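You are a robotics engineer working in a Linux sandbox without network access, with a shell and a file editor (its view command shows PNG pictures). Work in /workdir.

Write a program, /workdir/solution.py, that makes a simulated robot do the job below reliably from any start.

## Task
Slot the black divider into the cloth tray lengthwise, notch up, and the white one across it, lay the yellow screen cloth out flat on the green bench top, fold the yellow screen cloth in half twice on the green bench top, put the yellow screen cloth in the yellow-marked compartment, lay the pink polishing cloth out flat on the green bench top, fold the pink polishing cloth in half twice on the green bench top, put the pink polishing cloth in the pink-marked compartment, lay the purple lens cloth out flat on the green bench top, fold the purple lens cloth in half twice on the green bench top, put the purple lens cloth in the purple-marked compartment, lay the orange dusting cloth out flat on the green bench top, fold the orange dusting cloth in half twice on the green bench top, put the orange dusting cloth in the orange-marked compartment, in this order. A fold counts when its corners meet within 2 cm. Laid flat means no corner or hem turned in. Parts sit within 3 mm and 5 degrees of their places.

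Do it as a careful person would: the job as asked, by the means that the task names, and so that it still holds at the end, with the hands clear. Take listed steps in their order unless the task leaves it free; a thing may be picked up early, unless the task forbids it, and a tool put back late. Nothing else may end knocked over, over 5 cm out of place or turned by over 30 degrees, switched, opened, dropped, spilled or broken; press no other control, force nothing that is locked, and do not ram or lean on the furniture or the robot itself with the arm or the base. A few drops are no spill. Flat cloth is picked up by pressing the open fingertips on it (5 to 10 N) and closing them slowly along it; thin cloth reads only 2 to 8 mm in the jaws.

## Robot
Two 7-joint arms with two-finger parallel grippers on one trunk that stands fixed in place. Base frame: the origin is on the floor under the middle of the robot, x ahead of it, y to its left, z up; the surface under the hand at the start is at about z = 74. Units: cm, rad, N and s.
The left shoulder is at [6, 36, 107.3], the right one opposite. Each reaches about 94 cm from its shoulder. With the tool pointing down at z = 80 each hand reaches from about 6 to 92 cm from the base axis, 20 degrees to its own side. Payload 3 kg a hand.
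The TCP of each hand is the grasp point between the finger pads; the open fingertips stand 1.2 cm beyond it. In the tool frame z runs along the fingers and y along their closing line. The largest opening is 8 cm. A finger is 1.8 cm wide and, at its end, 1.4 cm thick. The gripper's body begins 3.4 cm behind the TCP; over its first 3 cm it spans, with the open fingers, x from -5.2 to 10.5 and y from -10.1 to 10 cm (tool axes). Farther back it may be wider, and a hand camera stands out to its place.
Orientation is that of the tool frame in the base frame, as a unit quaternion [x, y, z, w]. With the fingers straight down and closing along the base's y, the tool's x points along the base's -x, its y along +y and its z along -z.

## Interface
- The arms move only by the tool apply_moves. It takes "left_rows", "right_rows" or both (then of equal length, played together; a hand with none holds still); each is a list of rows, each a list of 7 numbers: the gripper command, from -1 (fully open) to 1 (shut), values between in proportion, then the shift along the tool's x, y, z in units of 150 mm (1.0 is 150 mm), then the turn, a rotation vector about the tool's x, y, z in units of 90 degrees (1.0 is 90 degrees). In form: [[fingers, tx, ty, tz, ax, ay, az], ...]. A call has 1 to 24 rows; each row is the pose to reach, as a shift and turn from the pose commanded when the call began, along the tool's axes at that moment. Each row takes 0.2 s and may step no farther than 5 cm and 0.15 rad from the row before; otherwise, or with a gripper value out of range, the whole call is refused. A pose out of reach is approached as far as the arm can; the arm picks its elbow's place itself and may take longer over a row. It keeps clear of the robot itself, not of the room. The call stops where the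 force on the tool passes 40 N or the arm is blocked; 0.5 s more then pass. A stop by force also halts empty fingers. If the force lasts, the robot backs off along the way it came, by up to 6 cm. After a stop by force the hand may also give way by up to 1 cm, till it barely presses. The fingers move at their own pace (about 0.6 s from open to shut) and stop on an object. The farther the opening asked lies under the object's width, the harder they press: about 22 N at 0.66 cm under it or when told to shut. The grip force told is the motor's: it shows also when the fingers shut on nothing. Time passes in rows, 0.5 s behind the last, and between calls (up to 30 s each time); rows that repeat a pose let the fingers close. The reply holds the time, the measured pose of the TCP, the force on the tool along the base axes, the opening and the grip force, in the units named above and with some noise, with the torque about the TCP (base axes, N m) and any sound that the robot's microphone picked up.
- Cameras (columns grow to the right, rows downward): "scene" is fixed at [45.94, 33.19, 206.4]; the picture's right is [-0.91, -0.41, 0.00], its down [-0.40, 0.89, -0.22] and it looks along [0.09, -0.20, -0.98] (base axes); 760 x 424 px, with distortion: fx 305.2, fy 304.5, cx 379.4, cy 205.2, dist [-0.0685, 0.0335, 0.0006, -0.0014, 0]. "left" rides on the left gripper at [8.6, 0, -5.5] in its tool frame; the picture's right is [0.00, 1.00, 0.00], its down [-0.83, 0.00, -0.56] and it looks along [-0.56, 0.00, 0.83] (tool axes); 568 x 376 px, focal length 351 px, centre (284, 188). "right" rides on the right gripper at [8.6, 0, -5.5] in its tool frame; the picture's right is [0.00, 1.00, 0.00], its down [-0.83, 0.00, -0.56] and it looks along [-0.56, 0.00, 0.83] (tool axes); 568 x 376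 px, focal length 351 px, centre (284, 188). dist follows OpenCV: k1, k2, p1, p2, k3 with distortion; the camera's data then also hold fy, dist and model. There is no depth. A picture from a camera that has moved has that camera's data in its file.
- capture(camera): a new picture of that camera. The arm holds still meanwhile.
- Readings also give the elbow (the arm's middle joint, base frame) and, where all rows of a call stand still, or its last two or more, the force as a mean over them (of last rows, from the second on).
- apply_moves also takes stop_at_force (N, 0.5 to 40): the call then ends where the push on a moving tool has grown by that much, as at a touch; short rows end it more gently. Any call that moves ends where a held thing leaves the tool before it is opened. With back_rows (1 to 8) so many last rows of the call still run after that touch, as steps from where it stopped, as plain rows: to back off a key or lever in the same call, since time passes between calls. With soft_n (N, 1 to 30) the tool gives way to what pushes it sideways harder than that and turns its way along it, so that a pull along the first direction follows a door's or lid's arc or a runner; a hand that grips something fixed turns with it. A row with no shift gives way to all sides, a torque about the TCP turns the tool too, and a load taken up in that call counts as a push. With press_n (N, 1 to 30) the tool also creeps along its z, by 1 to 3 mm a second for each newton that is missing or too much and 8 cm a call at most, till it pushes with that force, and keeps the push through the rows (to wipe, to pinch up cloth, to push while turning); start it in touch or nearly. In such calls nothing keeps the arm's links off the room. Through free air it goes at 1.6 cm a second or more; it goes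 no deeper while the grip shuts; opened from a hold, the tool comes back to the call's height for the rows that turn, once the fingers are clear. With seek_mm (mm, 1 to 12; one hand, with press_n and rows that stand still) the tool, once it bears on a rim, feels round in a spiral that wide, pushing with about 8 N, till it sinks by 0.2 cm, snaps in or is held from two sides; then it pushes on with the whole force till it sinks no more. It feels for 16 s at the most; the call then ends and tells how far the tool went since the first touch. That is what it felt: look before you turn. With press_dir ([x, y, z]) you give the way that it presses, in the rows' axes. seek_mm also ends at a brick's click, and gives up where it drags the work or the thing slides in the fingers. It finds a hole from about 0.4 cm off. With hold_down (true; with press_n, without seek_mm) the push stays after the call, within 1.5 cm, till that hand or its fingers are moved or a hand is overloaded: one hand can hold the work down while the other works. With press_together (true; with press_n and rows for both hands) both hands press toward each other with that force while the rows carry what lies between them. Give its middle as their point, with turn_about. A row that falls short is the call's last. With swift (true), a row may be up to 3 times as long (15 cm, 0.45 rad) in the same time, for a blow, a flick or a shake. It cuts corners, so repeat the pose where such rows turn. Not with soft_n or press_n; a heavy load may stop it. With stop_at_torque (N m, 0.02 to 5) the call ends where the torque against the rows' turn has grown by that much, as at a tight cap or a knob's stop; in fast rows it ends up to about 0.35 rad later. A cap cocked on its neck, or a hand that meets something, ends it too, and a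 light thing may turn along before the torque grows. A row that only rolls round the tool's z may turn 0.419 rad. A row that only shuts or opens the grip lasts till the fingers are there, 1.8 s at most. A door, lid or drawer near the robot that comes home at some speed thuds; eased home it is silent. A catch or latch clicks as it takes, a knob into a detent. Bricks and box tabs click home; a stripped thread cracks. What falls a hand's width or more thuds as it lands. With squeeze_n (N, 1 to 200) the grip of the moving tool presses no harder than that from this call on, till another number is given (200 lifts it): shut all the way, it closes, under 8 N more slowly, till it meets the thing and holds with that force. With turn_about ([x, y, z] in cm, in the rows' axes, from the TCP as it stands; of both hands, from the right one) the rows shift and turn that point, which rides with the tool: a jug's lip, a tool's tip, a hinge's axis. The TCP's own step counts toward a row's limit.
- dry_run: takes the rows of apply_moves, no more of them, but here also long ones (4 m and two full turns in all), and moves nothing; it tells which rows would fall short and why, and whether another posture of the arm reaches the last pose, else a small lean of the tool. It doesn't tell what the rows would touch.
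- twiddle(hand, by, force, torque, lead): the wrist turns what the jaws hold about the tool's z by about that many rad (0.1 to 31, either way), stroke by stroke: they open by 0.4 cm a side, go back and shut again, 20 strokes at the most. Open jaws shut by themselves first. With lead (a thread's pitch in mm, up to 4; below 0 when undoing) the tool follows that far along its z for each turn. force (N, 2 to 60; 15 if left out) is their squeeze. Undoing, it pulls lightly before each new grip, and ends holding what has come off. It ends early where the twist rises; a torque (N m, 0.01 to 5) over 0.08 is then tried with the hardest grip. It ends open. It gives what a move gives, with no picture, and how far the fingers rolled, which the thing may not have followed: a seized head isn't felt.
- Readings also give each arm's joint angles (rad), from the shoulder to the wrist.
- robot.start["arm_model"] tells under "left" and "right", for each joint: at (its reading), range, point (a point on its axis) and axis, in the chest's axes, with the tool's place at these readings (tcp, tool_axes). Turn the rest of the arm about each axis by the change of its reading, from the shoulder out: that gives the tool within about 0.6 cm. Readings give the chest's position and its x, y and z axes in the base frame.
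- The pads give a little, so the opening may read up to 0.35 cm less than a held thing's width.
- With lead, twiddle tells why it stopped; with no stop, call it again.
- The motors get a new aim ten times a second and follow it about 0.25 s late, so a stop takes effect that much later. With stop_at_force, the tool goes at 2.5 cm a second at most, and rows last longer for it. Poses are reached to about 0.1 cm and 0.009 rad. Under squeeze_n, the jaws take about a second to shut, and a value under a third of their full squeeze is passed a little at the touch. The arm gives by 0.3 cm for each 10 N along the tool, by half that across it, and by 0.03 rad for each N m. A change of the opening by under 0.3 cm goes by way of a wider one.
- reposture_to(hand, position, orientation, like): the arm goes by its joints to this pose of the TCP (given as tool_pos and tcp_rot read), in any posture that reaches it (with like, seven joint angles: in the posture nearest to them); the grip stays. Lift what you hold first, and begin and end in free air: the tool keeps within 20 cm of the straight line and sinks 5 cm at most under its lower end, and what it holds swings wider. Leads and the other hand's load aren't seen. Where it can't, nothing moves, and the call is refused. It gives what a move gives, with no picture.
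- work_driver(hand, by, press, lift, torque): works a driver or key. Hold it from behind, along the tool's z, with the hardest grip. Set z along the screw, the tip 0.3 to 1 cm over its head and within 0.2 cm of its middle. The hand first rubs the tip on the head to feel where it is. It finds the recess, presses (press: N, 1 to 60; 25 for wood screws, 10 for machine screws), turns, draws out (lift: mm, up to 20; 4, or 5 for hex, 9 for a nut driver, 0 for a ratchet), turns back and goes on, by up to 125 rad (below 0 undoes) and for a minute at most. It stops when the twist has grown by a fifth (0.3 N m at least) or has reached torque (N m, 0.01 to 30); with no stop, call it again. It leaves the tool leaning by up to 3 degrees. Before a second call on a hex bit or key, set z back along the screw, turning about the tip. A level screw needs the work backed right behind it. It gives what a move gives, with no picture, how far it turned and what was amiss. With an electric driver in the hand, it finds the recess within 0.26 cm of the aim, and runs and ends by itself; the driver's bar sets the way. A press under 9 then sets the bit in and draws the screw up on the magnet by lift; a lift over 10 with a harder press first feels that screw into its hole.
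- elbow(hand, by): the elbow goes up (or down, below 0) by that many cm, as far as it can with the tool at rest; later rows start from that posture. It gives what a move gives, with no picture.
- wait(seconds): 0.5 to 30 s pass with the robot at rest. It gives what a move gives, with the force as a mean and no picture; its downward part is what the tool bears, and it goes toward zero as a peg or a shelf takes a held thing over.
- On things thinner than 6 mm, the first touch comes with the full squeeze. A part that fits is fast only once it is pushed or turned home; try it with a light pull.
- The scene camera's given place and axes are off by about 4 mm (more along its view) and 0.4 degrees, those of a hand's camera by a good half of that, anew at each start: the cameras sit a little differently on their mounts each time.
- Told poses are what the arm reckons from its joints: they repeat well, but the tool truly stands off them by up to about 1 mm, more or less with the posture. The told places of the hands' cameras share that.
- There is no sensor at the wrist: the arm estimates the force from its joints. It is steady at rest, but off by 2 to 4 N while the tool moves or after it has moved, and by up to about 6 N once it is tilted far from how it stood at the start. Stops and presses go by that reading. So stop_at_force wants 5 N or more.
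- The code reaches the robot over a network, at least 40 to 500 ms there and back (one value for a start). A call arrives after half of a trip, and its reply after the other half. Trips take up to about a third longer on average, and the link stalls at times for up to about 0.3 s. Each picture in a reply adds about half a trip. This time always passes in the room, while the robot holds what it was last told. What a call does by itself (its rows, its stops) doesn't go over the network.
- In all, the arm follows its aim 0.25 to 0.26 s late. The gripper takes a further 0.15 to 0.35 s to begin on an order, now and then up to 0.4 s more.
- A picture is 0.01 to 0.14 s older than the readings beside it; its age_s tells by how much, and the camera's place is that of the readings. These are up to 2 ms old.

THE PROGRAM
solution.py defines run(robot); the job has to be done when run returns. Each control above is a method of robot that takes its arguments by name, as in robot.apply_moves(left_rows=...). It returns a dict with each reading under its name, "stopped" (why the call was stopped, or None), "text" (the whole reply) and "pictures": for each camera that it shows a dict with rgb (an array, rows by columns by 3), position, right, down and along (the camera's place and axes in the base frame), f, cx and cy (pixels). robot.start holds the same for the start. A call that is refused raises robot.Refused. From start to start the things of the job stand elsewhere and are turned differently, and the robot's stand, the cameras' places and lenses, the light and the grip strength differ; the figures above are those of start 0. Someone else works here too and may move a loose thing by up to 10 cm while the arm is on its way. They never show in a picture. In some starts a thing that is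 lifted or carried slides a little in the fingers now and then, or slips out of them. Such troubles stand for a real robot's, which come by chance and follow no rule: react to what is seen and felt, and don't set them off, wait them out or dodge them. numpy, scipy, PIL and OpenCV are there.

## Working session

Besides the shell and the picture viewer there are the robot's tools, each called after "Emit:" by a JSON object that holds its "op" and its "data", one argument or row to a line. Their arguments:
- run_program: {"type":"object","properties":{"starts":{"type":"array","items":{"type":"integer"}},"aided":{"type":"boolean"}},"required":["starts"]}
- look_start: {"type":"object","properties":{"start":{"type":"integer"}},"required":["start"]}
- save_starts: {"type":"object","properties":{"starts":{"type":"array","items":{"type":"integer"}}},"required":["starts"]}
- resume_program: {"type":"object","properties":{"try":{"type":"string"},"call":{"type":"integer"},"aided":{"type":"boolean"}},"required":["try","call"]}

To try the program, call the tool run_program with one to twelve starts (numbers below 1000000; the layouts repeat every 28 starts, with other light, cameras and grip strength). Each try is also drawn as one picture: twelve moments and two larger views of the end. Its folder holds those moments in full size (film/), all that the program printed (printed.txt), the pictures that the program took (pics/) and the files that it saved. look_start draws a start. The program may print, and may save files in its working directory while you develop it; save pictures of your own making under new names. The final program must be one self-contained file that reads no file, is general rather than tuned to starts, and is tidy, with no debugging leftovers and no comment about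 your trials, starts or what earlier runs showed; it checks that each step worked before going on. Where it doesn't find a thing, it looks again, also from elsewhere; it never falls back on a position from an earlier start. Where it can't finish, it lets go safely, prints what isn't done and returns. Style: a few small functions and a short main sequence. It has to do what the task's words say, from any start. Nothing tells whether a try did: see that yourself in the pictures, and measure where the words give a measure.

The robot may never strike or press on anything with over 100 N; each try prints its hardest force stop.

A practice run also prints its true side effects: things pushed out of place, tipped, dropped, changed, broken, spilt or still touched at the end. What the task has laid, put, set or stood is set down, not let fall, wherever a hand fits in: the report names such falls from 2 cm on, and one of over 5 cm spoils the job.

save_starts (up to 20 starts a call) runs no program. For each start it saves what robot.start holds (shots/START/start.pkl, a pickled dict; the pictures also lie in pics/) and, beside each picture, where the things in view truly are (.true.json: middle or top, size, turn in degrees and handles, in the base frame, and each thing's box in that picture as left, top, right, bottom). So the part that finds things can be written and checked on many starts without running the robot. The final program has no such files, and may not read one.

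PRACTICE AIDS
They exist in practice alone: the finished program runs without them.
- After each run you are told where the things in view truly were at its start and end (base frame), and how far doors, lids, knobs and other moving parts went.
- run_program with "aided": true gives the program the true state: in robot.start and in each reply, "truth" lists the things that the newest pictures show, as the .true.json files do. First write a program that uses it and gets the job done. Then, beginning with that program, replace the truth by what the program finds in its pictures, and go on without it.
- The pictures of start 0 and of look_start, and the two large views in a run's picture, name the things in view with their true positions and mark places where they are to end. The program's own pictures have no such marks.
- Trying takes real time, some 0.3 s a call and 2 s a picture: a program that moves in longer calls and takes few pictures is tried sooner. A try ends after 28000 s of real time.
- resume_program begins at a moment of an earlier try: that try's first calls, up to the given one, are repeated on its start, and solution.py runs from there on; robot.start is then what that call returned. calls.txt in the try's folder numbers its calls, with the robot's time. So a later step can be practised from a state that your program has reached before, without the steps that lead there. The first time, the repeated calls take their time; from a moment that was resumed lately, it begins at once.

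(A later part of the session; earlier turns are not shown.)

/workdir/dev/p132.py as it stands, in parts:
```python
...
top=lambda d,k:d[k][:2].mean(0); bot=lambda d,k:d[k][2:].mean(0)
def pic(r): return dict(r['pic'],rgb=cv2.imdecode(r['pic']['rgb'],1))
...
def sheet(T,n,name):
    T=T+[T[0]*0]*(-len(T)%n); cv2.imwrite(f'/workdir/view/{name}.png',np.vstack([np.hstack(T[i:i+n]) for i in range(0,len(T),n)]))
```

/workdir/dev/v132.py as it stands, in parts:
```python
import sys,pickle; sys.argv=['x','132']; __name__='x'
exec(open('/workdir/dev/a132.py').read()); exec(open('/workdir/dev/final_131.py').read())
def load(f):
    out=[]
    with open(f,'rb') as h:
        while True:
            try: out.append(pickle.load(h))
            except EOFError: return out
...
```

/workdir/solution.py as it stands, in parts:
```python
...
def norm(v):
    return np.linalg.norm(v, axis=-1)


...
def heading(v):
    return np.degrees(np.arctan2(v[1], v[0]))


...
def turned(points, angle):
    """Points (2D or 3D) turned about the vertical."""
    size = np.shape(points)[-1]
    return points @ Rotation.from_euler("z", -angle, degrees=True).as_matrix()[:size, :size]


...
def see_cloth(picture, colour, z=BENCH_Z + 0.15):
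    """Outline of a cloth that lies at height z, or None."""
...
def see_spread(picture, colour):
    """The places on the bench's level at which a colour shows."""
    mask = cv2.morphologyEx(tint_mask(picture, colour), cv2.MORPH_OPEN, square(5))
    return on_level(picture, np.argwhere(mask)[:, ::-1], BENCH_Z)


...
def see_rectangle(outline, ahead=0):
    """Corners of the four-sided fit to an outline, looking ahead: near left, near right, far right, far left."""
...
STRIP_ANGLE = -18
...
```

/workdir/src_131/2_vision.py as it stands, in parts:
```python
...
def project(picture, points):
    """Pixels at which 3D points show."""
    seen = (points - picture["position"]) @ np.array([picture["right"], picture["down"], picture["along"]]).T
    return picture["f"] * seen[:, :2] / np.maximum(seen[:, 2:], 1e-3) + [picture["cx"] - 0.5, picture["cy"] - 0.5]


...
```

```bash
cd /workdir; grep -n "arc=" runs/128_start224/solution.py | cut -c1-260; sed -e "s/sys.argv=\['x','132'\]/sys.argv=['x','126','127','128','132']/" -e '/^def tile/,$d' dev/v132.py > /tmp/v.py; python3 /tmp/v.py; cat > dev/f132.py <<'EOF'
exec(open('/workdir/dev/p132.py').read())
LAND={'126':[2.3,-.6,2.1,.8],'127':[2.6,-.6,2.7,.8],'128':[2.95,-.7,3.05,.5],'132':[2.77,-.65,2.87,.63]}
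out=[]
for d in R:
    p=d['aim']; box=d['box']; a=heading(d['al']); loc=lambda v:turned(v-box[1],-a)
    c=loc(see_spread(p,d['col'])); c=c[norm(c-[8,6])<22]; b=loc(box); eye=loc(p['position'][:2])
    F={}
    F['mvx'],F['mvy']=d['moved']
    o=loc(d['o1'])
    for y in (2.5,5,8,10.5): F[f'n{y}']=c[abs(c[:,1]-y)<.7,0].min()-o[abs(o[:,1]-y)<.7,0].min()
    n=c[norm(c-b[0])<7]; k=n[np.argmax(n@[-1,.6])]-b[0]; F['Lx'],F['Ly']=k
    for x in (4,8,11): F[f'r{x}']=c[abs(c[:,0]-x)<.7,1].min()-o[abs(o[:,0]-x)<.7,1].min()
    for y in (1,3,6,10,14,18):
        s=c[abs(c[:,1]-y)<1,0]; F[f'f{y}']=s.max() if len(s) else 10
    q=loc(see_spread(d['sc'],d['col']))-[25,0]; q=q[norm(q)<14]
    F['scx']=q[:,0].max() if len(q) else -4; F['scy']=q[q[:,0]>F['scx']-2,1].min() if len(q) else 0
    F['lw']=d['lw']; F['slant']=b[0,0]; F['slant2']=b[3,0]-b[2,0]; F['len']=b[2,0]; F['wid']=b[0,1]-b[3,1]; F['miss']=d['miss']; F['skew']=d['skew']
    out.append(dict(F=F,e=d['e'],ms=d['ms'],g=d['gfolded'],land=LAND[d['f'][:3]],f=d['f'],bot=bot(d,'land'),top=top(d,'land'),s2=d['s2'],b2=loc(see_rectangle(see_cloth(pic(d['rec']),d['col'],74.3),STRIP_ANGLE))-[b[0],[0,0],[0,0],b[0]]))
pickle.dump(out,open('/tmp/F.pkl','wb'))
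EOF
python3 dev/f132.py; cat > /tmp/g.py <<'EOF'
import pickle,numpy as np,itertools
np.set_printoptions(precision=2,suppress=True,linewidth=230,sign=' ')
D=pickle.load(open('/tmp/F.pkl','rb')); K=list(D[0]['F']); X=np.array([[d['F'][k] for k in K] for d in D],float); E=np.array([d['e'] for d in D]); Ld=np.array([d['land'] for d in D])
for r in ('126','127','128','132'):
    m=np.array([d['f'][:3]==r for d in D]); print(r,m.sum(),E[m].mean(0),np.median(E[m],0),E[m].std(0),np.mean([d['ms']<.52 for d in D if d['f'][:3]==r]),X[m,0].mean())
Y=np.clip(E-(Ld[:,2:]-[2.87,.63]),-2.5,2)
for i,k in enumerate(K): print('%6s m%6.2f sd%5.2f  cx %5.2f cy %5.2f cbot %5.2f cms %5.2f'%(k,X[:,i].mean(),X[:,i].std(),*[np.corrcoef(X[:,i],v)[0,1] for v in (Y[:,0],Y[:,1],[d['bot'][0] for d in D],[d['ms'] for d in D])]))
def loo(c,y):
    A=np.column_stack([X[:,list(c)],np.ones(len(X))]); H=A@np.linalg.pinv(A); r=(y-H@y)/(1-np.diag(H)); return r.std(),np.linalg.pinv(A)@y
for j in (0,1):
    print('sd',Y[:,j].std())
    for n in (1,2,3,4):
        for s,w,c in sorted([(*loo(c,Y[:,j]),c) for c in itertools.combinations(range(len(K)),n)],key=lambda t:t[0])[:2]: print('  %.2f'%s,[K[i] for i in c],w)
EOF
python3 /tmp/g.py
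```

```text
1512:    if NOW['ab'] % 2: NOW['tune'].update(arc=[(0.08, 2), (0.22, 5), (0.37, 7.5), (0.52, 7), (0.66, 5.2)], last=[(0.78, 3), (0.88, 1.5), (1, 0.9)], land=[[2.6, -0.7], [2.7, 0.5]])
126 12 [-0.5  -0.05] [-0.6  -0.05] [ 0.49  0.66] 0.4166666666666667 0.5916666666666667
127 16 [-0.42  0.42] [-0.57  0.5 ] [ 0.92  0.73] 0.3125 0.5625
128 27 [ 0.24 -0.22] [ 0.5 -0.2] [ 1.1   0.71] 0.2222222222222222 0.8222222222222223
132 58 [-0.04 -0.  ] [ 0.38 -0.12] [ 1.13  0.81] 0.1896551724137931 0.8655172413793104
   mvx m  0.78 sd 0.49  cx -0.41 cy  0.26 cbot  0.74 cms  0.30
   mvy m -0.11 sd 0.25  cx  0.22 cy -0.14 cbot -0.53 cms -0.21
  n2.5 m  0.03 sd 0.60  cx -0.38 cy  0.32 cbot  0.65 cms  0.08
    n5 m -0.18 sd 0.67  cx -0.21 cy  0.19 cbot  0.50 cms  0.01
    n8 m -0.18 sd 0.74  cx -0.10 cy  0.05 cbot  0.28 cms -0.04
 n10.5 m -0.03 sd 1.06  cx -0.05 cy  0.10 cbot  0.29 cms -0.08
    Lx m -0.56 sd 0.92  cx  0.09 cy -0.13 cbot -0.11 cms -0.16
    Ly m  3.53 sd 2.68  cx  0.04 cy  0.00 cbot -0.13 cms -0.01
    r4 m -0.00 sd 0.34  cx  0.32 cy -0.22 cbot -0.58 cms -0.26
    r8 m  0.06 sd 0.24  cx  0.25 cy -0.11 cbot -0.49 cms -0.22
   r11 m  0.15 sd 0.25  cx  0.11 cy -0.02 cbot -0.31 cms -0.23
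    f1 m 13.71 sd 1.71  cx  0.05 cy -0.05 cbot  0.14 cms  0.10
    f3 m 14.41 sd 1.28  cx  0.07 cy -0.08 cbot  0.10 cms  0.08
    f6 m 15.07 sd 1.14  cx  0.13 cy -0.05 cbot  0.03 cms  0.07
   f10 m 14.97 sd 2.02  cx  0.00 cy  0.23 cbot  0.15 cms  0.15
   f14 m 13.33 sd 3.72  cx -0.15 cy  0.24 cbot  0.21 cms  0.07
   f18 m  9.37 sd 5.83  cx -0.12 cy  0.06 cbot  0.15 cms  0.06
   scx m -4.85 sd 1.70  cx  0.06 cy -0.01 cbot  0.12 cms  0.12
   scy m  4.34 sd 4.41  cx  0.04 cy  0.03 cbot -0.14 cms -0.11
    lw m  0.36 sd 0.23  cx  0.14 cy -0.10 cbot -0.09 cms -0.04
 slant m  0.36 sd 0.25  cx  0.22 cy -0.22 cbot  0.03 cms  0.19
slant2 m -0.20 sd 0.27  cx  0.06 cy -0.00 cbot -0.17 cms -0.28
   len m 25.25 sd 0.32  cx -0.10 cy  0.15 cbot  0.24 cms  0.26
   wid m  0.13 sd 0.09  cx -0.08 cy  0.29 cbot -0.05 cms -0.00
  miss m  0.11 sd 0.31  cx -0.17 cy  0.23 cbot  0.13 cms -0.14
  skew m  0.71 sd 0.41  cx  0.09 cy -0.15 cbot -0.01 cms -0.02
sd 1.0472696040751417
  0.98 ['mvx'] [-0.87  0.67]
  0.99 ['n2.5'] [-0.66  0.  ]
  0.93 ['mvx', 'slant'] [-1.    1.28  0.3 ]
  0.96 ['n2.5', 'n5'] [-1.61  0.97  0.21]
  0.92 ['mvx', 'f3', 'slant'] [-1.07  0.15  1.34 -1.76]
  0.92 ['mvx', 'f1', 'slant'] [-1.08  0.11  1.34 -1.1 ]
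  0.90 ['mvx', 'f3', 'f14', 'slant'] [-1.05  0.22 -0.06  1.33 -2.09]
  0.90 ['mvx', 'n2.5', 'n5', 'slant'] [-0.75 -1.14  0.89  1.17  0.34]
sd 0.7531604644784191
  0.73 ['n2.5'] [ 0.4  -0.03]
  0.74 ['wid'] [ 2.4  -0.32]
  0.70 ['n2.5', 'wid'] [ 0.41  2.5  -0.35]
  0.72 ['mvx', 'wid'] [ 0.41  2.43 -0.65]
  0.68 ['n2.5', 'f3', 'f14'] [ 0.5  -0.23  0.07  2.36]
  0.68 ['n2.5', 'n8', 'wid'] [ 0.72 -0.36  2.57 -0.43]
  0.66 ['n2.5', 'f3', 'f14', 'wid'] [ 0.51 -0.22  0.06  2.24  2.05]
  0.67 ['n2.5', 'f6', 'f10', 'wid'] [ 0.42 -0.24  0.12  2.44  1.37]
```

```bash
cd /workdir; cat > /tmp/h.py <<'EOF'
import pickle,numpy as np
np.set_printoptions(precision=1,suppress=True,linewidth=230,sign=' ')
R=pickle.load(open('/tmp/R132.pkl','rb')); D=pickle.load(open('/tmp/F.pkl','rb'))
top=lambda d,k:d[k][:2].mean(0); bot=lambda d,k:d[k][2:].mean(0)
for r in ('126','127','128','132'):
    S=[(d,x) for d,x in zip(R,D) if d['f'][:3]==r]; g=np.array([d['gfolded'] for d,_ in S])
    print(r,'gap<=1.5 %.2f <=1.7 %.2f'%((g<=1.5).mean(),(g<=1.7).mean()),'flop med',np.median([(top(d,'opened')-top(d,'land'))[:2] for d,_ in S],0),'iron',np.median([(top(d,'folded')-top(d,'opened'))[:2] for d,_ in S],0),'z',np.median([top(d,'land')[2] for d,_ in S]),'b2',np.median([x['b2'] for _,x in S],0).ravel(),'bot',np.median([bot(d,'land') for d,_ in S],0),'botpair',np.median([d['folded'][2]-d['folded'][3] for d,_ in S],0),np.std([d['folded'][2]-d['folded'][3] for d,_ in S],0),'toppair',np.median([d['folded'][0]-d['folded'][1] for d,_ in S],0), 'strip botpair',np.median([d['strip'][2]-d['strip'][3] for d,_ in S],0),np.std([d['strip'][2]-d['strip'][3] for d,_ in S],0))
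    if r<'128':
        for d,x in sorted(S,key=lambda s:s[0]['ms']): print('   %.2f g%.1f in %.1f'%(d['ms'],d['gfolded'],d.get('gstowed',0)),x['e'],'mv',d['moved'][0],'flop',(top(d,'opened')-top(d,'land'))[:2],'top',(d['folded'][0]-d['folded'][1])[:2],'bot',(d['folded'][2]-d['folded'][3])[:2],'near',x['b2'][:2,0],'fold',x['b2'][[3,2],0])
EOF
python3 /tmp/h.py
```

```text
126 gap<=1.5 0.42 <=1.7 0.50 flop med [-2.   0.1] iron [-0.8 -0.2] z 1.7 b2 [-1.   0.2 -0.7 -0.  12.7  0.1 11.7  0.1] bot [ 0.3  0.4  0.2] botpair [-0.3  0.1  0.3] [ 1.2  1.   0.5] toppair [ 0.8 -0.4  0.7] strip botpair [ 0.4  0.   0.4] [ 1.2  1.1  0.5]
   0.29 g1.2 in 1.6 [ 0.6 -0.1] mv 1.3 flop [-1.8  0.1] top [-0.3  0.2] bot [-0.7  0.2] near [-0.6 -0. ] fold [ 12.1  13.1]
   0.33 g3.8 in 13.1 [-0.8 -1.1] mv 0.8 flop [-2.   0.2] top [ 0.7 -0.5] bot [-2.4 -2.9] near [-0.8  0.1] fold [ 11.8  12.7]
   0.44 g1.3 in 0.0 [-0.2  0.2] mv 1.1 flop [-2.   0.4] top [ 1.  -0.7] bot [-0.2  0.3] near [-0.7 -0.1] fold [ 11.8  13. ]
   0.44 g1.3 in 1.9 [-1.  0.] mv 0.3 flop [-2.3  0.1] top [ 0.5 -0.2] bot [ 0.  0.] near [-1.4 -1.2] fold [ 11.   11.9]
   0.48 g1.3 in 1.7 [ 0.1 -0.2] mv 0.6 flop [-2.2  0.1] top [ 0.1 -0.1] bot [-1.3  0.5] near [-1.3 -0.7] fold [ 11.6  12.2]
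   0.63 g3.1 in 14.8 [-0.5 -1.2] mv -0.1 flop [-1.4 -0.4] top [ 0.5 -0.1] bot [ 2.9  1.2] near [-0.7 -0.6] fold [ 12.1  13. ]
   0.66 g1.5 in 1.9 [-0.4  0.4] mv 0.6 flop [-2.2  0.6] top [ 1.4 -0.3] bot [ 0.1  0. ] near [-0.3 -1.3] fold [ 12.2  12.2]
   0.66 g1.8 in 2.6 [-0.9  0.2] mv 0.2 flop [-2.7 -0.3] top [ 1.  -0.6] bot [-0.4  0. ] near [-1.9 -1.5] fold [ 10.7  11.6]
   0.72 g1.7 in 1.2 [-0.7  1. ] mv 0.5 flop [-2.   0.6] top [-0.3  0.4] bot [ 0.5  0. ] near [-0.4 -0.1] fold [ 12.1  12.7]
   0.75 g3.3 in 3.4 [-0.2 -0.5] mv 0.7 flop [-1.5  0.2] top [ 1.9 -0.4] bot [-0.9  1.7] near [-1.4 -0.6] fold [ 11.1  13.4]
   0.87 g2.2 in 2.5 [-1.2 -0.3] mv 0.5 flop [-2.6 -0.2] top [ 1.3 -0.7] bot [-0.4  0.3] near [-3.3 -1.1] fold [ 10.9  11.8]
   0.96 g2.7 in 0.0 [-0.9  0.9] mv 0.6 flop [-1.9  0.3] top [ 1.8 -0.7] bot [ 0.9 -0.3] near [-1.2 -0.8] fold [ 11.5  12.7]
127 gap<=1.5 0.38 <=1.7 0.44 flop med [-2.4  0.1] iron [-1.1 -0.1] z 1.75 b2 [-0.5  0.3 -0.8  0.1 12.6 -0.  12.1 -0.1] bot [ 0.3  0.2  0.3] botpair [-0.1 -0.1  0.2] [ 0.4  0.2  0.2] toppair [ 0.3 -0.2  0.8] strip botpair [ 0.2 -0.2  0.4] [ 0.3  0.2  0.4]
   0.26 g1.2 in 0.7 [-0.2  0.9] mv 0.7 flop [-2.1  0.2] top [-0.1  0.1] bot [ 0.1 -0.5] near [-0.9  0.3] fold [ 11.3  13.1]
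   0.28 g0.9 in 1.2 [ 0.2  0.2] mv 0.5 flop [-2.3 -0.1] top [ 0.2 -0.2] bot [-0.2  0.2] near [ 0.  -0.2] fold [ 12.2  12.6]
   0.37 g1.2 in 1.6 [ 0.5 -0.4] mv 0.3 flop [-1.8 -0.1] top [ 0.3 -0.2] bot [-0.2  0. ] near [-0.5  0.2] fold [ 12.5  12.9]
   0.39 g1.2 in 1.3 [-0.1  0.5] mv 0.5 flop [-2.   0.4] top [-0.3  0.1] bot [ 0.  0.] near [-0.7  0. ] fold [ 11.8  12. ]
   0.50 g1.4 in 0.5 [-0.8  0.7] mv 0.3 flop [-2.2  0.4] top [-0.2  0.6] bot [ 0.3 -0.1] near [-0.5 -0.6] fold [ 12.1  12. ]
   0.61 g1.4 in 2.1 [ 0.8 -0.8] mv 0.3 flop [-1.6 -0.2] top [-0.1  0. ] bot [-0.3  0.1] near [-0.5 -0.1] fold [ 12.4  12.6]
   0.64 g1.6 in 1.2 [-0.4  0.2] mv -0.1 flop [-2.4  0.2] top [ 1.2 -0.3] bot [-0.8  0. ] near [-0.5 -1.1] fold [ 12.1  12.9]
   0.84 g2.0 in 3.0 [-1.   0.4] mv 0.5 flop [-4.   0.2] top [ 0.8 -0.2] bot [-0.2 -0.3] near [-1.9 -1.6] fold [ 11.1  11.7]
   0.88 g1.9 in 2.0 [-0.9  0.6] mv 0.6 flop [-2.6 -0.6] top [ 1.1 -0.5] bot [ 0.1 -0.2] near [-0.4 -1.2] fold [ 11.7  12.6]
   0.89 g1.8 in 0.0 [-0.1  0.2] mv 0.4 flop [-2.4  0.1] top [ 1.5 -0.2] bot [-1.4  0.1] near [-0.5 -1.3] fold [ 12.3  13.1]
   0.95 g3.6 in 0.0 [-1.9  0.2] mv 1.0 flop [-2.7  0.1] top [-0.1 -0.2] bot [ 0.3 -0.5] near [-3.1 -1.4] fold [ 11.4  12.2]
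   1.09 g2.1 in 0.0 [-1.2  0.6] mv 0.7 flop [-2.5  0. ] top [ 1.1 -0.4] bot [-0.1 -0.3] near [-0.  -1.4] fold [ 12.4  12.7]
   1.23 g2.9 in 0.0 [ 1.9 -1.2] mv 0.4 flop [-0.5 -0.6] top [ 1.2 -0.4] bot [-0.1  0.1] near [ 0.5 -0.2] fold [ 12.6  13. ]
   1.28 g2.5 in 0.0 [-1.2  1.4] mv 1.4 flop [-2.7 -0.2] top [ 0.3  1.1] bot [-0.2 -0.2] near [-1.4 -0.7] fold [ 11.8  12.6]
   1.36 g2.4 in 0.0 [-0.8  1.3] mv 0.9 flop [-3.1  1.1] top [ 0.7 -0.6] bot [ 0.2 -0.4] near [-0.6 -0.9] fold [ 11.9  12.4]
   1.51 g2.5 in 0.0 [-1.5  1.8] mv 0.6 flop [-2.5  0.4] top [ 0.3  0.3] bot [-0.2  0. ] near [-0.  -1.5] fold [ 12.6  11.8]
128 gap<=1.5 0.33 <=1.7 0.44 flop med [-2.1 -0.1] iron [-0.9 -0.2] z 1.85 b2 [-0.5 -0.1 -0.5 -0.4 12.7 -0.  12.  -0. ] bot [ 0.2  0.   0.2] botpair [-0.4  0.   0.2] [ 0.6  0.5  0.2] toppair [ 0.2 -0.2  0.3] strip botpair [-0.1 -0.1  0.3] [ 0.3  0.2  0.4]
132 gap<=1.5 0.31 <=1.7 0.52 flop med [-2.1 -0.1] iron [-0.9 -0.2] z 1.9500000000000002 b2 [-0.5 -0.  -0.3 -0.3 12.7  0.1 12.   0. ] bot [ 0.4  0.2  0.2] botpair [-0.3  0.1  0.2] [ 0.8  0.6  0.3] toppair [ 0.2 -0.2  0.3] strip botpair [ 0.  -0.1  0.3] [ 0.6  0.3  0.3]
```

```bash
cd /workdir; cat > /tmp/i.py <<'EOF'
import pickle,numpy as np
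np.set_printoptions(precision=1,suppress=True,linewidth=250,sign=' ',floatmode='fixed')
R=pickle.load(open('/tmp/R132.pkl','rb'))
S=[d for d in R if d.get('gstowed',9)<4 and d['f'][:3]>='127']
def c(d,k):
    v=d[k]-d[k].mean(0)
    return v*[-1,-1,1] if k in('drape','stowed') else v
for k in ('pushed','brushed','drape','stowed'):
    V=np.array([c(d,k) for d in S]); print(k,'gap %.2f'%np.mean([d['g'+k] for d in S]),'in',V.mean(0)[:,0],'lat',V.mean(0)[:,1],'z',V.mean(0)[:,2],'| sd',V.std(0)[:,0],V.std(0)[:,1],V.std(0)[:,2])
for d in sorted(S,key=lambda d:d['gstowed']):
    print('%.2f %.1f %.1f %.1f %.1f'%(d['ms'],d['gpushed'],d['gbrushed'],d['gdrape'],d['gstowed']),'lat',c(d,'pushed')[:,1],c(d,'drape')[:,1],c(d,'stowed')[:,1],'in',c(d,'pushed')[:,0],c(d,'stowed')[:,0],'z',d['stowed'][:,2].max().round(1))
EOF
python3 /tmp/i.py
```

```text
pushed gap 1.51 in [ 0.1 -0.0 -0.2  0.1] lat [-0.3  0.0  0.3  0.0] z [ 0.4  0.0 -0.1 -0.3] | sd [ 0.2  0.3  0.2  0.2] [ 0.4  0.6  0.5  0.4] [ 0.2  0.3  0.2  0.2]
brushed gap 1.58 in [ 0.1  0.0 -0.1  0.0] lat [-0.4  0.0  0.3  0.1] z [ 0.2  0.1  0.2 -0.5] | sd [ 0.2  0.2  0.2  0.2] [ 0.4  0.6  0.5  0.4] [ 0.4  0.4  0.4  0.3]
drape gap 1.85 in [ 0.1  0.0 -0.0 -0.1] lat [-0.6  0.0  0.4  0.2] z [ 0.5  0.2  0.1 -0.8] | sd [ 0.1  0.0  0.0  0.0] [ 0.4  0.6  0.6  0.4] [ 0.2  0.3  0.3  0.3]
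stowed gap 1.84 in [ 0.0 -0.2 -0.2  0.4] lat [-0.7  0.0  0.5  0.2] z [ 0.4  0.1 -0.1 -0.4] | sd [ 0.3  0.3  0.3  0.3] [ 0.4  0.6  0.5  0.4] [ 0.2  0.2  0.1  0.1]
0.50 1.4 1.5 1.2 0.5 lat [ 0.8  0.2 -0.7 -0.4] [ 0.5  0.2 -0.4 -0.2] [ 0.1  0.0 -0.2  0.0] in [ 0.1 -0.1  0.1 -0.1] [ 0.2 -0.2 -0.0  0.0] z 1.0
0.26 1.2 1.1 0.7 0.7 lat [ 0.4  0.3 -0.6 -0.1] [ 0.2  0.1 -0.2 -0.0] [-0.1  0.4 -0.2 -0.1] in [ 0.3  0.2 -0.4 -0.2] [ 0.3  0.0 -0.3 -0.1] z 1.0
0.38 1.0 0.7 1.0 1.0 lat [-0.2  0.1  0.2 -0.2] [-0.3 -0.1  0.3  0.1] [-0.5  0.0  0.2  0.2] in [-0.0  0.5 -0.1 -0.2] [-0.1  0.3 -0.4  0.2] z 1.1
0.37 0.6 0.6 1.3 1.1 lat [ 0.1 -0.1  0.0  0.0] [-0.1  0.1 -0.1  0.1] [-0.3 -0.1  0.0  0.3] in [ 0.2 -0.0 -0.1 -0.0] [-0.1 -0.3 -0.3  0.5] z 1.3
0.65 0.9 1.1 1.3 1.1 lat [-0.4  0.5 -0.1 -0.1] [-0.6  0.3  0.1  0.1] [-0.7  0.4  0.2  0.0] in [ 0.2 -0.1 -0.4  0.2] [-0.0 -0.1 -0.3  0.4] z 1.1
0.64 1.6 2.0 1.6 1.2 lat [-0.3  0.7  0.1 -0.6] [-0.4  0.7  0.2 -0.4] [-0.4  0.6  0.1 -0.2] in [ 0.3 -0.4 -0.2  0.4] [ 0.0 -0.2 -0.2  0.3] z 1.3
0.28 0.9 0.6 1.2 1.2 lat [-0.2  0.1  0.1 -0.2] [-0.5  0.3  0.2 -0.0] [-0.6  0.5  0.2  0.1] in [ 0.1  0.1 -0.2 -0.1] [-0.0 -0.0 -0.2  0.2] z 1.3
0.31 1.1 1.1 1.2 1.2 lat [-0.0 -0.5  0.5 -0.0] [-0.2 -0.4  0.5  0.1] [-0.3 -0.6  0.6  0.4] in [ 0.2  0.2 -0.3 -0.1] [-0.1 -0.0 -0.3  0.4] z 1.1
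0.65 1.5 1.5 1.7 1.2 lat [ 0.1  0.8 -0.7 -0.2] [-0.2  0.8 -0.5 -0.2] [-0.2  0.8 -0.4 -0.2] in [ 0.3 -0.1 -0.1 -0.0] [ 0.3 -0.2 -0.3  0.3] z 1.2
0.29 1.0 0.6 1.0 1.2 lat [-0.3  0.1  0.2  0.1] [-0.6 -0.1  0.4  0.2] [-0.7 -0.0  0.5  0.3] in [ 0.2  0.3 -0.2 -0.2] [-0.1  0.1 -0.1  0.2] z 1.0
0.39 1.2 0.8 0.9 1.3 lat [ 0.3  0.0 -0.2 -0.2] [-0.0  0.2 -0.0 -0.1] [-0.3  0.1  0.2 -0.1] in [ 0.0  0.2 -0.2 -0.2] [ 0.2  0.0 -0.2 -0.1] z 1.8
0.27 1.2 0.9 1.3 1.3 lat [-0.2 -0.3  0.4  0.2] [-0.4 -0.3  0.2  0.5] [-0.5 -0.3  0.2  0.6] in [ 0.3  0.4 -0.4 -0.3] [ 0.1  0.2 -0.4  0.2] z 1.5
0.29 1.3 1.4 1.5 1.3 lat [-0.6  0.6  0.0 -0.1] [-0.6  0.5  0.2 -0.0] [-0.7  0.4  0.1  0.1] in [ 0.2 -0.3 -0.0  0.2] [ 0.3 -0.4 -0.2  0.3] z 1.2
0.38 1.4 1.4 1.8 1.3 lat [-0.4  0.4 -0.2  0.1] [-0.6  0.6 -0.1  0.2] [-0.7  0.3  0.2  0.3] in [ 0.2 -0.5  0.2  0.2] [-0.0 -0.7  0.1  0.6] z 1.1
0.39 0.7 0.9 1.6 1.4 lat [-0.2  0.1  0.3 -0.1] [-0.4  0.2  0.4 -0.2] [-0.5  0.3  0.5 -0.2] in [ 0.2 -0.1 -0.1  0.1] [ 0.1 -0.5 -0.0  0.5] z 1.5
0.86 1.3 1.8 1.8 1.5 lat [ 0.2  0.7 -0.4 -0.6] [-0.1  0.9 -0.3 -0.6] [-0.1  0.8 -0.3 -0.5] in [ 0.3 -0.2 -0.0 -0.0] [ 0.0 -0.5  0.1  0.2] z 1.5
0.41 1.0 0.9 1.8 1.5 lat [-0.5 -0.2  0.2  0.4] [-0.9 -0.0  0.4  0.6] [-0.8  0.0  0.2  0.5] in [ 0.2  0.1 -0.2 -0.2] [ 0.1 -0.1 -0.1  0.1] z 1.3
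0.37 1.2 1.1 1.7 1.6 lat [-0.5 -0.2  0.4  0.2] [-0.9  0.2  0.4  0.3] [-0.7  0.1  0.5  0.0] in [ 0.0  0.0 -0.1  0.0] [ 0.1 -0.1 -0.1  0.1] z 1.7
0.36 1.2 0.9 1.5 1.6 lat [-0.3 -0.2  0.3  0.2] [-0.6 -0.2  0.5  0.4] [-0.8 -0.2  0.6  0.5] in [ 0.1  0.1 -0.3  0.1] [-0.0 -0.1 -0.3  0.5] z 1.1
0.30 1.5 0.9 1.1 1.6 lat [-0.0 -0.2  0.5 -0.2] [-0.6  0.0  0.5  0.0] [-0.8  0.0  0.5  0.2] in [ 0.6  0.2 -0.6 -0.3] [ 0.3  0.1 -0.5  0.2] z 1.6
0.49 1.2 1.3 1.9 1.6 lat [-0.2 -0.1  0.4 -0.1] [-0.6 -0.3  0.5  0.3] [-0.6 -0.1  0.4  0.3] in [ 0.1 -0.0 -0.1  0.2] [-0.1 -0.3 -0.1  0.6] z 1.7
0.30 1.1 0.9 1.3 1.7 lat [-0.1 -0.4  0.5  0.1] [-0.4 -0.5  0.6  0.2] [-0.7 -0.6  0.8  0.4] in [ 0.2  0.1 -0.3  0.0] [-0.0 -0.0 -0.3  0.4] z 1.5
0.32 1.1 1.1 1.7 1.7 lat [-0.3 -0.3  0.6 -0.1] [-0.6 -0.2  0.8 -0.1] [-0.7 -0.3  0.7  0.2] in [ 0.0  0.1 -0.3  0.1] [-0.1  0.0 -0.5  0.5] z 1.4
0.65 1.8 1.5 1.9 1.8 lat [-0.8 -0.5  0.8  0.5] [-1.0 -0.4  0.9  0.6] [-0.8 -0.5  0.8  0.6] in [ 0.2  0.2 -0.4 -0.1] [ 0.1  0.3 -0.4  0.1] z 1.2
0.65 1.6 1.8 2.1 1.8 lat [-0.0  0.8 -0.5 -0.2] [-0.2  1.0 -0.7 -0.2] [-0.3  1.0 -0.4 -0.1] in [ 0.1 -0.4  0.3  0.0] [-0.0 -0.7  0.3  0.4] z 1.5
0.65 1.5 2.0 1.8 1.8 lat [-0.4  0.7  0.4 -0.6] [-0.7  0.5  0.7 -0.5] [-0.8  0.4  0.7 -0.2] in [ 0.2 -0.4 -0.2  0.2] [ 0.1 -0.4 -0.3  0.7] z 1.5
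0.60 1.6 1.6 2.1 1.8 lat [-0.6  0.8 -0.1 -0.2] [-1.1  0.8  0.2  0.1] [-1.0  0.6  0.2  0.1] in [ 0.3 -0.2 -0.3  0.1] [ 0.2 -0.4 -0.4  0.7] z 1.3
0.78 1.4 1.4 2.0 1.8 lat [-1.0  0.4  0.3  0.2] [-1.1  0.1  0.5  0.4] [-1.2  0.2  0.5  0.5] in [ 0.1  0.1 -0.2  0.2] [-0.0 -0.0 -0.3  0.5] z 1.3
0.47 1.6 1.9 1.9 1.8 lat [-0.2 -0.0  0.9 -0.5] [-0.5 -0.2  0.9 -0.2] [-0.5 -0.2  0.9 -0.3] in [ 0.2  0.2 -0.6  0.3] [-0.2 -0.0 -0.6  0.8] z 1.0
0.48 1.6 1.4 1.8 1.9 lat [-0.5 -0.8  0.8  0.4] [-0.5 -0.9  1.0  0.5] [-0.6 -0.9  0.9  0.6] in [ 0.2  0.1 -0.3  0.0] [ 0.2  0.1 -0.5  0.2] z 1.2
0.52 1.6 1.4 1.6 1.9 lat [-0.7 -0.5  0.7  0.6] [-0.9 -0.5  0.7  0.6] [-0.9 -0.6  0.8  0.8] in [ 0.3  0.4 -0.3 -0.2] [ 0.1  0.3 -0.6  0.2] z 1.1
0.78 1.4 1.3 1.4 1.9 lat [-0.4 -0.4  0.8 -0.1] [-0.5 -0.5  0.8  0.2] [-0.7 -0.6  1.1  0.2] in [ 0.2  0.2 -0.3 -0.1] [-0.0  0.1 -0.4  0.4] z 1.2
0.72 1.6 1.6 1.9 1.9 lat [-0.8 -0.3  0.8  0.4] [-1.0 -0.5  0.8  0.6] [-1.0 -0.3  0.8  0.6] in [ 0.2  0.2 -0.3 -0.1] [ 0.1  0.1 -0.4  0.1] z 1.1
0.88 1.9 2.6 1.8 2.0 lat [-0.1  1.0 -0.6 -0.4] [-0.5  1.1 -0.5 -0.2] [-0.5  1.1 -0.5 -0.1] in [ 0.1 -0.4  0.1  0.2] [ 0.3 -0.7  0.1  0.5] z 1.2
0.54 1.5 1.5 1.7 2.0 lat [-0.6 -0.1  0.8 -0.2] [-0.8 -0.1  0.9 -0.0] [-0.9 -0.1  0.9  0.0] in [ 0.0  0.3 -0.5  0.0] [ 0.3  0.1 -0.6  0.2] z 1.4
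0.62 1.4 1.6 1.9 2.0 lat [-0.6  0.1  0.5 -0.1] [-0.9  0.1  0.8  0.1] [-1.0  0.3  0.7  0.1] in [ 0.2 -0.4 -0.3  0.5] [ 0.0 -0.5 -0.4  0.8] z 1.6
0.88 1.6 1.7 2.1 2.0 lat [-0.5 -0.4  1.0 -0.0] [-1.0 -0.3  1.1  0.1] [-0.9 -0.1  1.1 -0.0] in [-0.2  0.2 -0.5  0.4] [-0.1 -0.1 -0.5  0.7] z 1.0
0.61 1.4 1.3 1.8 2.1 lat [-0.5 -0.6  0.7  0.4] [-0.8 -0.5  0.8  0.5] [-0.9 -0.6  0.9  0.6] in [-0.1  0.0 -0.1  0.0] [ 0.5 -0.4 -0.4  0.1] z 1.2
0.45 1.3 1.8 2.5 2.1 lat [ 0.3 -0.1 -0.2  0.0] [ 0.1 -0.2  0.1  0.1] [-0.2 -0.1  0.1  0.3] in [-0.4 -0.1  0.2  0.2] [-0.8 -0.5  0.3  1.0] z 2.0
0.52 1.9 1.8 2.1 2.1 lat [-0.7 -0.4  1.1  0.0] [-0.9 -0.2  1.0  0.0] [-0.9 -0.2  1.0  0.2] in [ 0.1  0.3 -0.6  0.2] [ 0.0 -0.1 -0.8  0.8] z 1.6
0.73 2.1 2.4 2.5 2.1 lat [-0.4  1.3 -0.4 -0.5] [-0.4  1.4 -0.3 -0.6] [-0.5  1.2 -0.4 -0.4] in [ 0.3 -0.5  0.3 -0.0] [ 0.2 -0.7  0.2  0.5] z 1.2
0.76 1.8 1.9 2.1 2.2 lat [-0.7 -0.7  1.0  0.4] [-0.8 -1.0  1.0  0.7] [-1.0 -0.9  1.1  0.7] in [ 0.1  0.3 -0.4  0.1] [-0.0  0.3 -0.6  0.4] z 1.4
0.98 1.7 1.7 2.1 2.2 lat [-0.7 -0.7  0.9  0.6] [-1.0 -0.7  1.0  0.8] [-1.1 -0.7  1.0  0.8] in [ 0.0  0.3 -0.2 -0.1] [-0.1  0.1 -0.2  0.3] z 1.3
1.00 1.6 1.6 2.5 2.2 lat [-0.6 -0.8  0.8  0.5] [-1.1 -0.8  1.2  0.8] [-1.1 -0.8  1.1  0.8] in [ 0.2 -0.0 -0.0 -0.0] [-0.0 -0.3  0.1  0.2] z 1.4
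0.88 1.8 1.7 2.2 2.3 lat [-0.2 -0.8  1.0 -0.1] [-0.9 -0.5  1.3  0.1] [-0.9 -0.6  1.2  0.2] in [ 0.2 -0.1 -0.2  0.1] [-0.0 -0.3 -0.5  0.9] z 1.4
0.86 2.3 2.2 2.0 2.3 lat [-0.7 -0.2  1.1 -0.2] [-0.8 -0.3  1.1  0.1] [-0.9 -0.2  1.1  0.2] in [ 0.4  0.0 -0.4  0.0] [ 0.3 -0.1 -0.5  0.1] z 1.2
0.70 1.6 1.9 2.7 2.4 lat [-0.8  0.6  0.6 -0.2] [-1.1  0.7  0.9 -0.4] [-1.1  0.7  0.8 -0.4] in [ 0.1 -0.4 -0.3  0.5] [-0.2 -0.8 -0.3  1.4] z 1.4
0.91 2.0 3.5 2.9 2.5 lat [-0.5  0.8 -0.3 -0.1] [-1.4  1.0  0.2  0.3] [-1.2  0.9  0.1  0.2] in [-0.2 -0.6  0.6  0.2] [-0.1 -0.8  0.4  0.4] z 1.4
0.59 1.6 2.5 3.0 2.7 lat [ 0.6  0.5 -0.4 -0.7] [ 0.8  0.6 -0.8 -0.5] [ 0.8  0.6 -0.8 -0.7] in [-0.5 -0.2  0.1  0.4] [-1.3 -0.4  0.8  0.8] z 1.1
0.99 2.4 2.6 2.7 2.8 lat [-0.9 -0.2  1.4 -0.2] [-1.1 -0.2  1.6 -0.2] [-1.1 -0.1  1.5 -0.2] in [ 0.1 -0.3 -0.1  0.4] [-0.0 -0.3 -0.1  0.6] z 1.4
0.66 2.0 2.0 2.8 2.9 lat [-0.8 -0.8  1.1  0.5] [-1.0 -0.9  1.1  0.7] [-1.3 -0.8  1.2  0.8] in [ 0.1  0.3 -0.5  0.0] [-0.5 -0.0 -0.6  1.1] z 1.7
0.73 1.7 2.0 2.4 2.9 lat [-0.6 -0.7  0.6  0.8] [-1.2 -0.6  1.1  0.8] [-1.3 -0.6  1.1  0.8] in [ 0.2  0.0 -0.1 -0.1] [ 0.4 -0.3 -0.4  0.2] z 1.9
0.84 2.0 2.7 2.3 3.0 lat [ 0.1  0.9 -0.6 -0.5] [-0.4  1.4 -0.5 -0.5] [-0.4  1.5 -0.5 -0.5] in [-0.0 -0.4  0.1  0.4] [-0.7 -1.1  0.7  1.1] z 1.1
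0.83 2.5 2.5 2.7 3.1 lat [-1.2  0.6 -0.8  1.3] [-1.2  0.5 -0.6  1.4] [-1.6  0.5 -0.3  1.5] in [ 0.6 -0.2 -0.7  0.3] [ 0.5 -0.3 -0.8  0.5] z 1.0
0.59 2.5 2.6 2.6 3.3 lat [-0.6 -1.2  0.8  1.1] [-0.9 -1.2  0.7  1.4] [-1.2 -1.5  1.1  1.6] in [ 0.2  0.6 -0.6 -0.4] [ 0.3  0.7 -0.7 -0.4] z 0.9
```

```bash
cd /workdir; cat > /tmp/j.py <<'EOF'
import pickle,numpy as np,itertools
np.set_printoptions(precision=2,suppress=True,linewidth=230,sign=' ')
D=pickle.load(open('/tmp/F.pkl','rb'))
for d in D: d['F']['s']=d['F']['mvx']-d['F']['slant']; d['F']['thick']=d['F']['lw']>.42
K=list(D[0]['F']); X=np.array([[d['F'][k] for k in K] for d in D],float); E=np.array([d['e'] for d in D]); Ld=np.array([d['land'] for d in D]); B=np.array([d['b2'] for d in D]); ms=np.array([d['ms'] for d in D]); g=np.array([d['g'] for d in D])
s=X[:,K.index('s')]; E=E-(Ld[:,2:]-[2.87,.63]); nl=B[:,0,0]-(Ld[:,0]-2.77); fl=B[:,3,0]-(Ld[:,0]-2.77)/2
for a,b in ((-9,0),(0,.2),(.2,.4),(.4,.65),(.65,1),(1,9)):
    m=(s>=a)&(s<b); print(a,b,m.sum(),'s %.2f'%s[m].mean(),'e med',np.median(E[m],0),'sd',E[m].std(0),'nearL %.2f foldL %.2f foldR %.2f'%(np.median(nl[m]),np.median(fl[m]),np.median(B[m,2,0])),'ms<.52 %.2f g %.2f'%((ms[m]<.52).mean(),np.median(g[m])))
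for t in (0,1):
    m=(X[:,-1]==t)&(s<.65); print('thick',t,m.sum(),np.median(E[m],0),E[m].std(0),'nearL %.2f foldL %.2f +-%.2f'%(np.median(nl[m]),np.median(fl[m]),fl[m].std()),(ms[m]<.52).mean())
def loo(c,y):
    A=np.column_stack([X[:,list(c)],np.ones(len(X))]); H=A@np.linalg.pinv(A); r=(y-H@y)/(1-np.diag(H)); return r.std(),np.linalg.pinv(A)@y
for y in (nl,fl):
    print('sd',y.std())
    for n in (1,2):
        for q,w,c in sorted([(*loo(c,y),c) for c in itertools.combinations(range(len(K)),n)],key=lambda t:t[0])[:2]: print('  %.2f'%q,[K[i] for i in c],w)
    print('  s',loo([K.index('s')],y))
print(np.corrcoef([E[:,0],E[:,1],nl,fl,B[:,2,0]]))
import collections
for st in sorted({d['f'] for d in D if d['f'][:3]=='132'}): print(st,s[[d['f']==st for d in D]],np.array([d['top'][2] for d in D if d['f']==st]))
EOF
python3 /tmp/j.py
```

```text
-9 0 17 s -0.17 e med [ 0.4 -0.3] sd [ 0.84  0.75] nearL -0.31 foldL 12.08 foldR 12.74 ms<.52 0.18 g 1.90
0 0.2 30 s 0.11 e med [ 0.49 -0.06] sd [ 0.58  0.56] nearL -0.37 foldL 12.06 foldR 12.55 ms<.52 0.40 g 1.60
0.2 0.4 26 s 0.32 e med [ 0.55 -0.31] sd [ 0.93  0.63] nearL -0.43 foldL 12.00 foldR 12.79 ms<.52 0.23 g 1.75
0.4 0.65 13 s 0.53 e med [-0.18  0.08] sd [ 0.75  0.72] nearL -0.64 foldL 11.99 foldR 12.69 ms<.52 0.31 g 1.40
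0.65 1 10 s 0.84 e med [-0.54  0.16] sd [ 1.29  1.  ] nearL -1.04 foldL 11.93 foldR 12.60 ms<.52 0.10 g 2.25
1 9 17 s 1.38 e med [-1.8  0.4] sd [ 1.06  0.77] nearL -2.08 foldL 11.49 foldR 12.58 ms<.52 0.06 g 2.60
thick 0 62 [ 0.33 -0.21] [ 0.84  0.7 ] nearL -0.48 foldL 11.96 +-0.47 0.27419354838709675
thick 1 24 [ 0.54 -0.25] [ 0.64  0.56] nearL -0.28 foldL 12.22 +-0.49 0.3333333333333333
sd 0.9913957729577323
  0.85 ['mvx'] [-1.1   0.01]
  0.85 ['s'] [-1.06 -0.4 ]
  0.83 ['scx', 's'] [ 0.14 -1.13  0.3 ]
  0.83 ['mvx', 'scx'] [-1.16  0.13  0.71]
  s (np.float64(0.8529397615432904), array([-1.06, -0.4 ]))
sd 0.5044702303528059
  0.47 ['mvx'] [-0.41 12.17]
  0.48 ['s'] [-0.35 12.  ]
  0.45 ['mvx', 'n10.5'] [-0.5   0.13 12.24]
  0.46 ['mvx', 'scx'] [-0.44  0.06 12.49]
  s (np.float64(0.4801673035078824), array([-0.35, 12.  ]))
[[ 1.   -0.74  0.67  0.47  0.51]
 [-0.74  1.   -0.31 -0.18 -0.41]
 [ 0.67 -0.31  1.    0.81  0.47]
 [ 0.47 -0.18  0.81  1.    0.33]
 [ 0.51 -0.41  0.47  0.33  1.  ]]
132_start280 [ 0.66  0.12  0.27  0.61] [ 1.    1.7   2.05  1.8 ]
132_start281 [ 0.18  0.1   0.16  0.21] [ 1.7   1.55  1.85  1.55]
132_start282 [ 1.08  0.11  1.18  0.37] [ 2.25  2.05  2.35  2.15]
132_start283 [ 0.17  0.37  0.93  2.43 -0.19  1.13] [ 2.3   2.35  2.15  2.65  1.2   1.7 ]
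132_start284 [ 0.22  0.5  -0.19  0.45  0.4 ] [ 1.95  1.55  1.3   2.05  1.55]
132_start285 [ 0.83  1.05 -0.28  0.52] [ 2.    2.05  1.6   1.1 ]
132_start286 [ 0.06  0.11  0.16  1.12] [ 2.2  2.   1.8  2.6]
132_start287 [ 1.57  1.42  1.65  1.23  0.96] [ 2.45  2.65  2.55  2.25  1.75]
132_start288 [ 0.26  1.14  0.31] [ 1.85  3.05  2.1 ]
132_start289 [ 1.53 -0.12  0.32  0.4   0.54 -0.08] [ 1.95  1.85  2.1   2.1   2.05  1.85]
132_start291 [ 0.12  0.13  0.35  0.4   0.4   0.57  0.2 ] [ 1.55  1.65  1.7   1.95  1.95  1.95  1.85]
132_start303 [ 1.39  0.57 -0.09  0.09  0.05  0.77] [ 2.2   1.65  1.7   2.15  2.2   2.15]
```

```bash
cd /workdir; cat > /tmp/k.py <<'EOF'
exec(open('/workdir/dev/p132.py').read())
S=[d for d in R if d['f'][:3]>='128']
for d in S: d['sl']=bot(d,'land')[0]-(bot(d,'strip')[0]+norm(d['box'][2]-d['box'][1]))
S.sort(key=lambda d:-d['sl'])
print([(round(float(d['sl']),1),round(float(bot(d,'back')[0]-bot(d,'strip')[0]),1)) for d in S[:24]])
def t(d,k):
    im=d[k]['rgb'][...,::-1].copy(); im=np.clip(im*(110/im.mean()),0,255).astype(np.uint8)
    cv2.polylines(im,[np.int32(project(d[k],np.column_stack([d['box'],[74.3]*4])))],True,(255,255,255),1)
    im=cv2.resize(im[::-1,::-1][20:290,10:520],None,fx=.5,fy=.5,interpolation=cv2.INTER_AREA); cv2.putText(im,'%s z%.1f s%.1f'%(d['e'].round(1),top(d,'land')[2],d['sl']),(2,130),0,.42,(255,255,255),1); return im
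S=[d for d in S if d['f'][:3]=='132']; S.sort(key=lambda d:d['e']@[1,-1])
sheet([t(d,'aim') for d in S[:54]],6,'aim')
EOF
python3 /tmp/k.py
```

```text
[(2.7, 2.6), (1.6, 1.2), (1.5, 1.5), (1.5, 1.4), (1.3, 1.4), (1.3, 1.2), (1.3, 1.1), (1.2, 1.6), (1.2, 1.1), (1.2, 0.9), (1.2, 0.8), (1.2, 1.2), (1.1, 1.3), (1.1, 0.9), (1.1, 0.9), (1.0, 1.0), (1.0, 0.9), (0.9, 1.1), (0.9, 0.9), (0.9, 0.8), (0.8, 0.7), (0.8, 0.7), (0.8, 1.2), (0.7, 0.5)]
```

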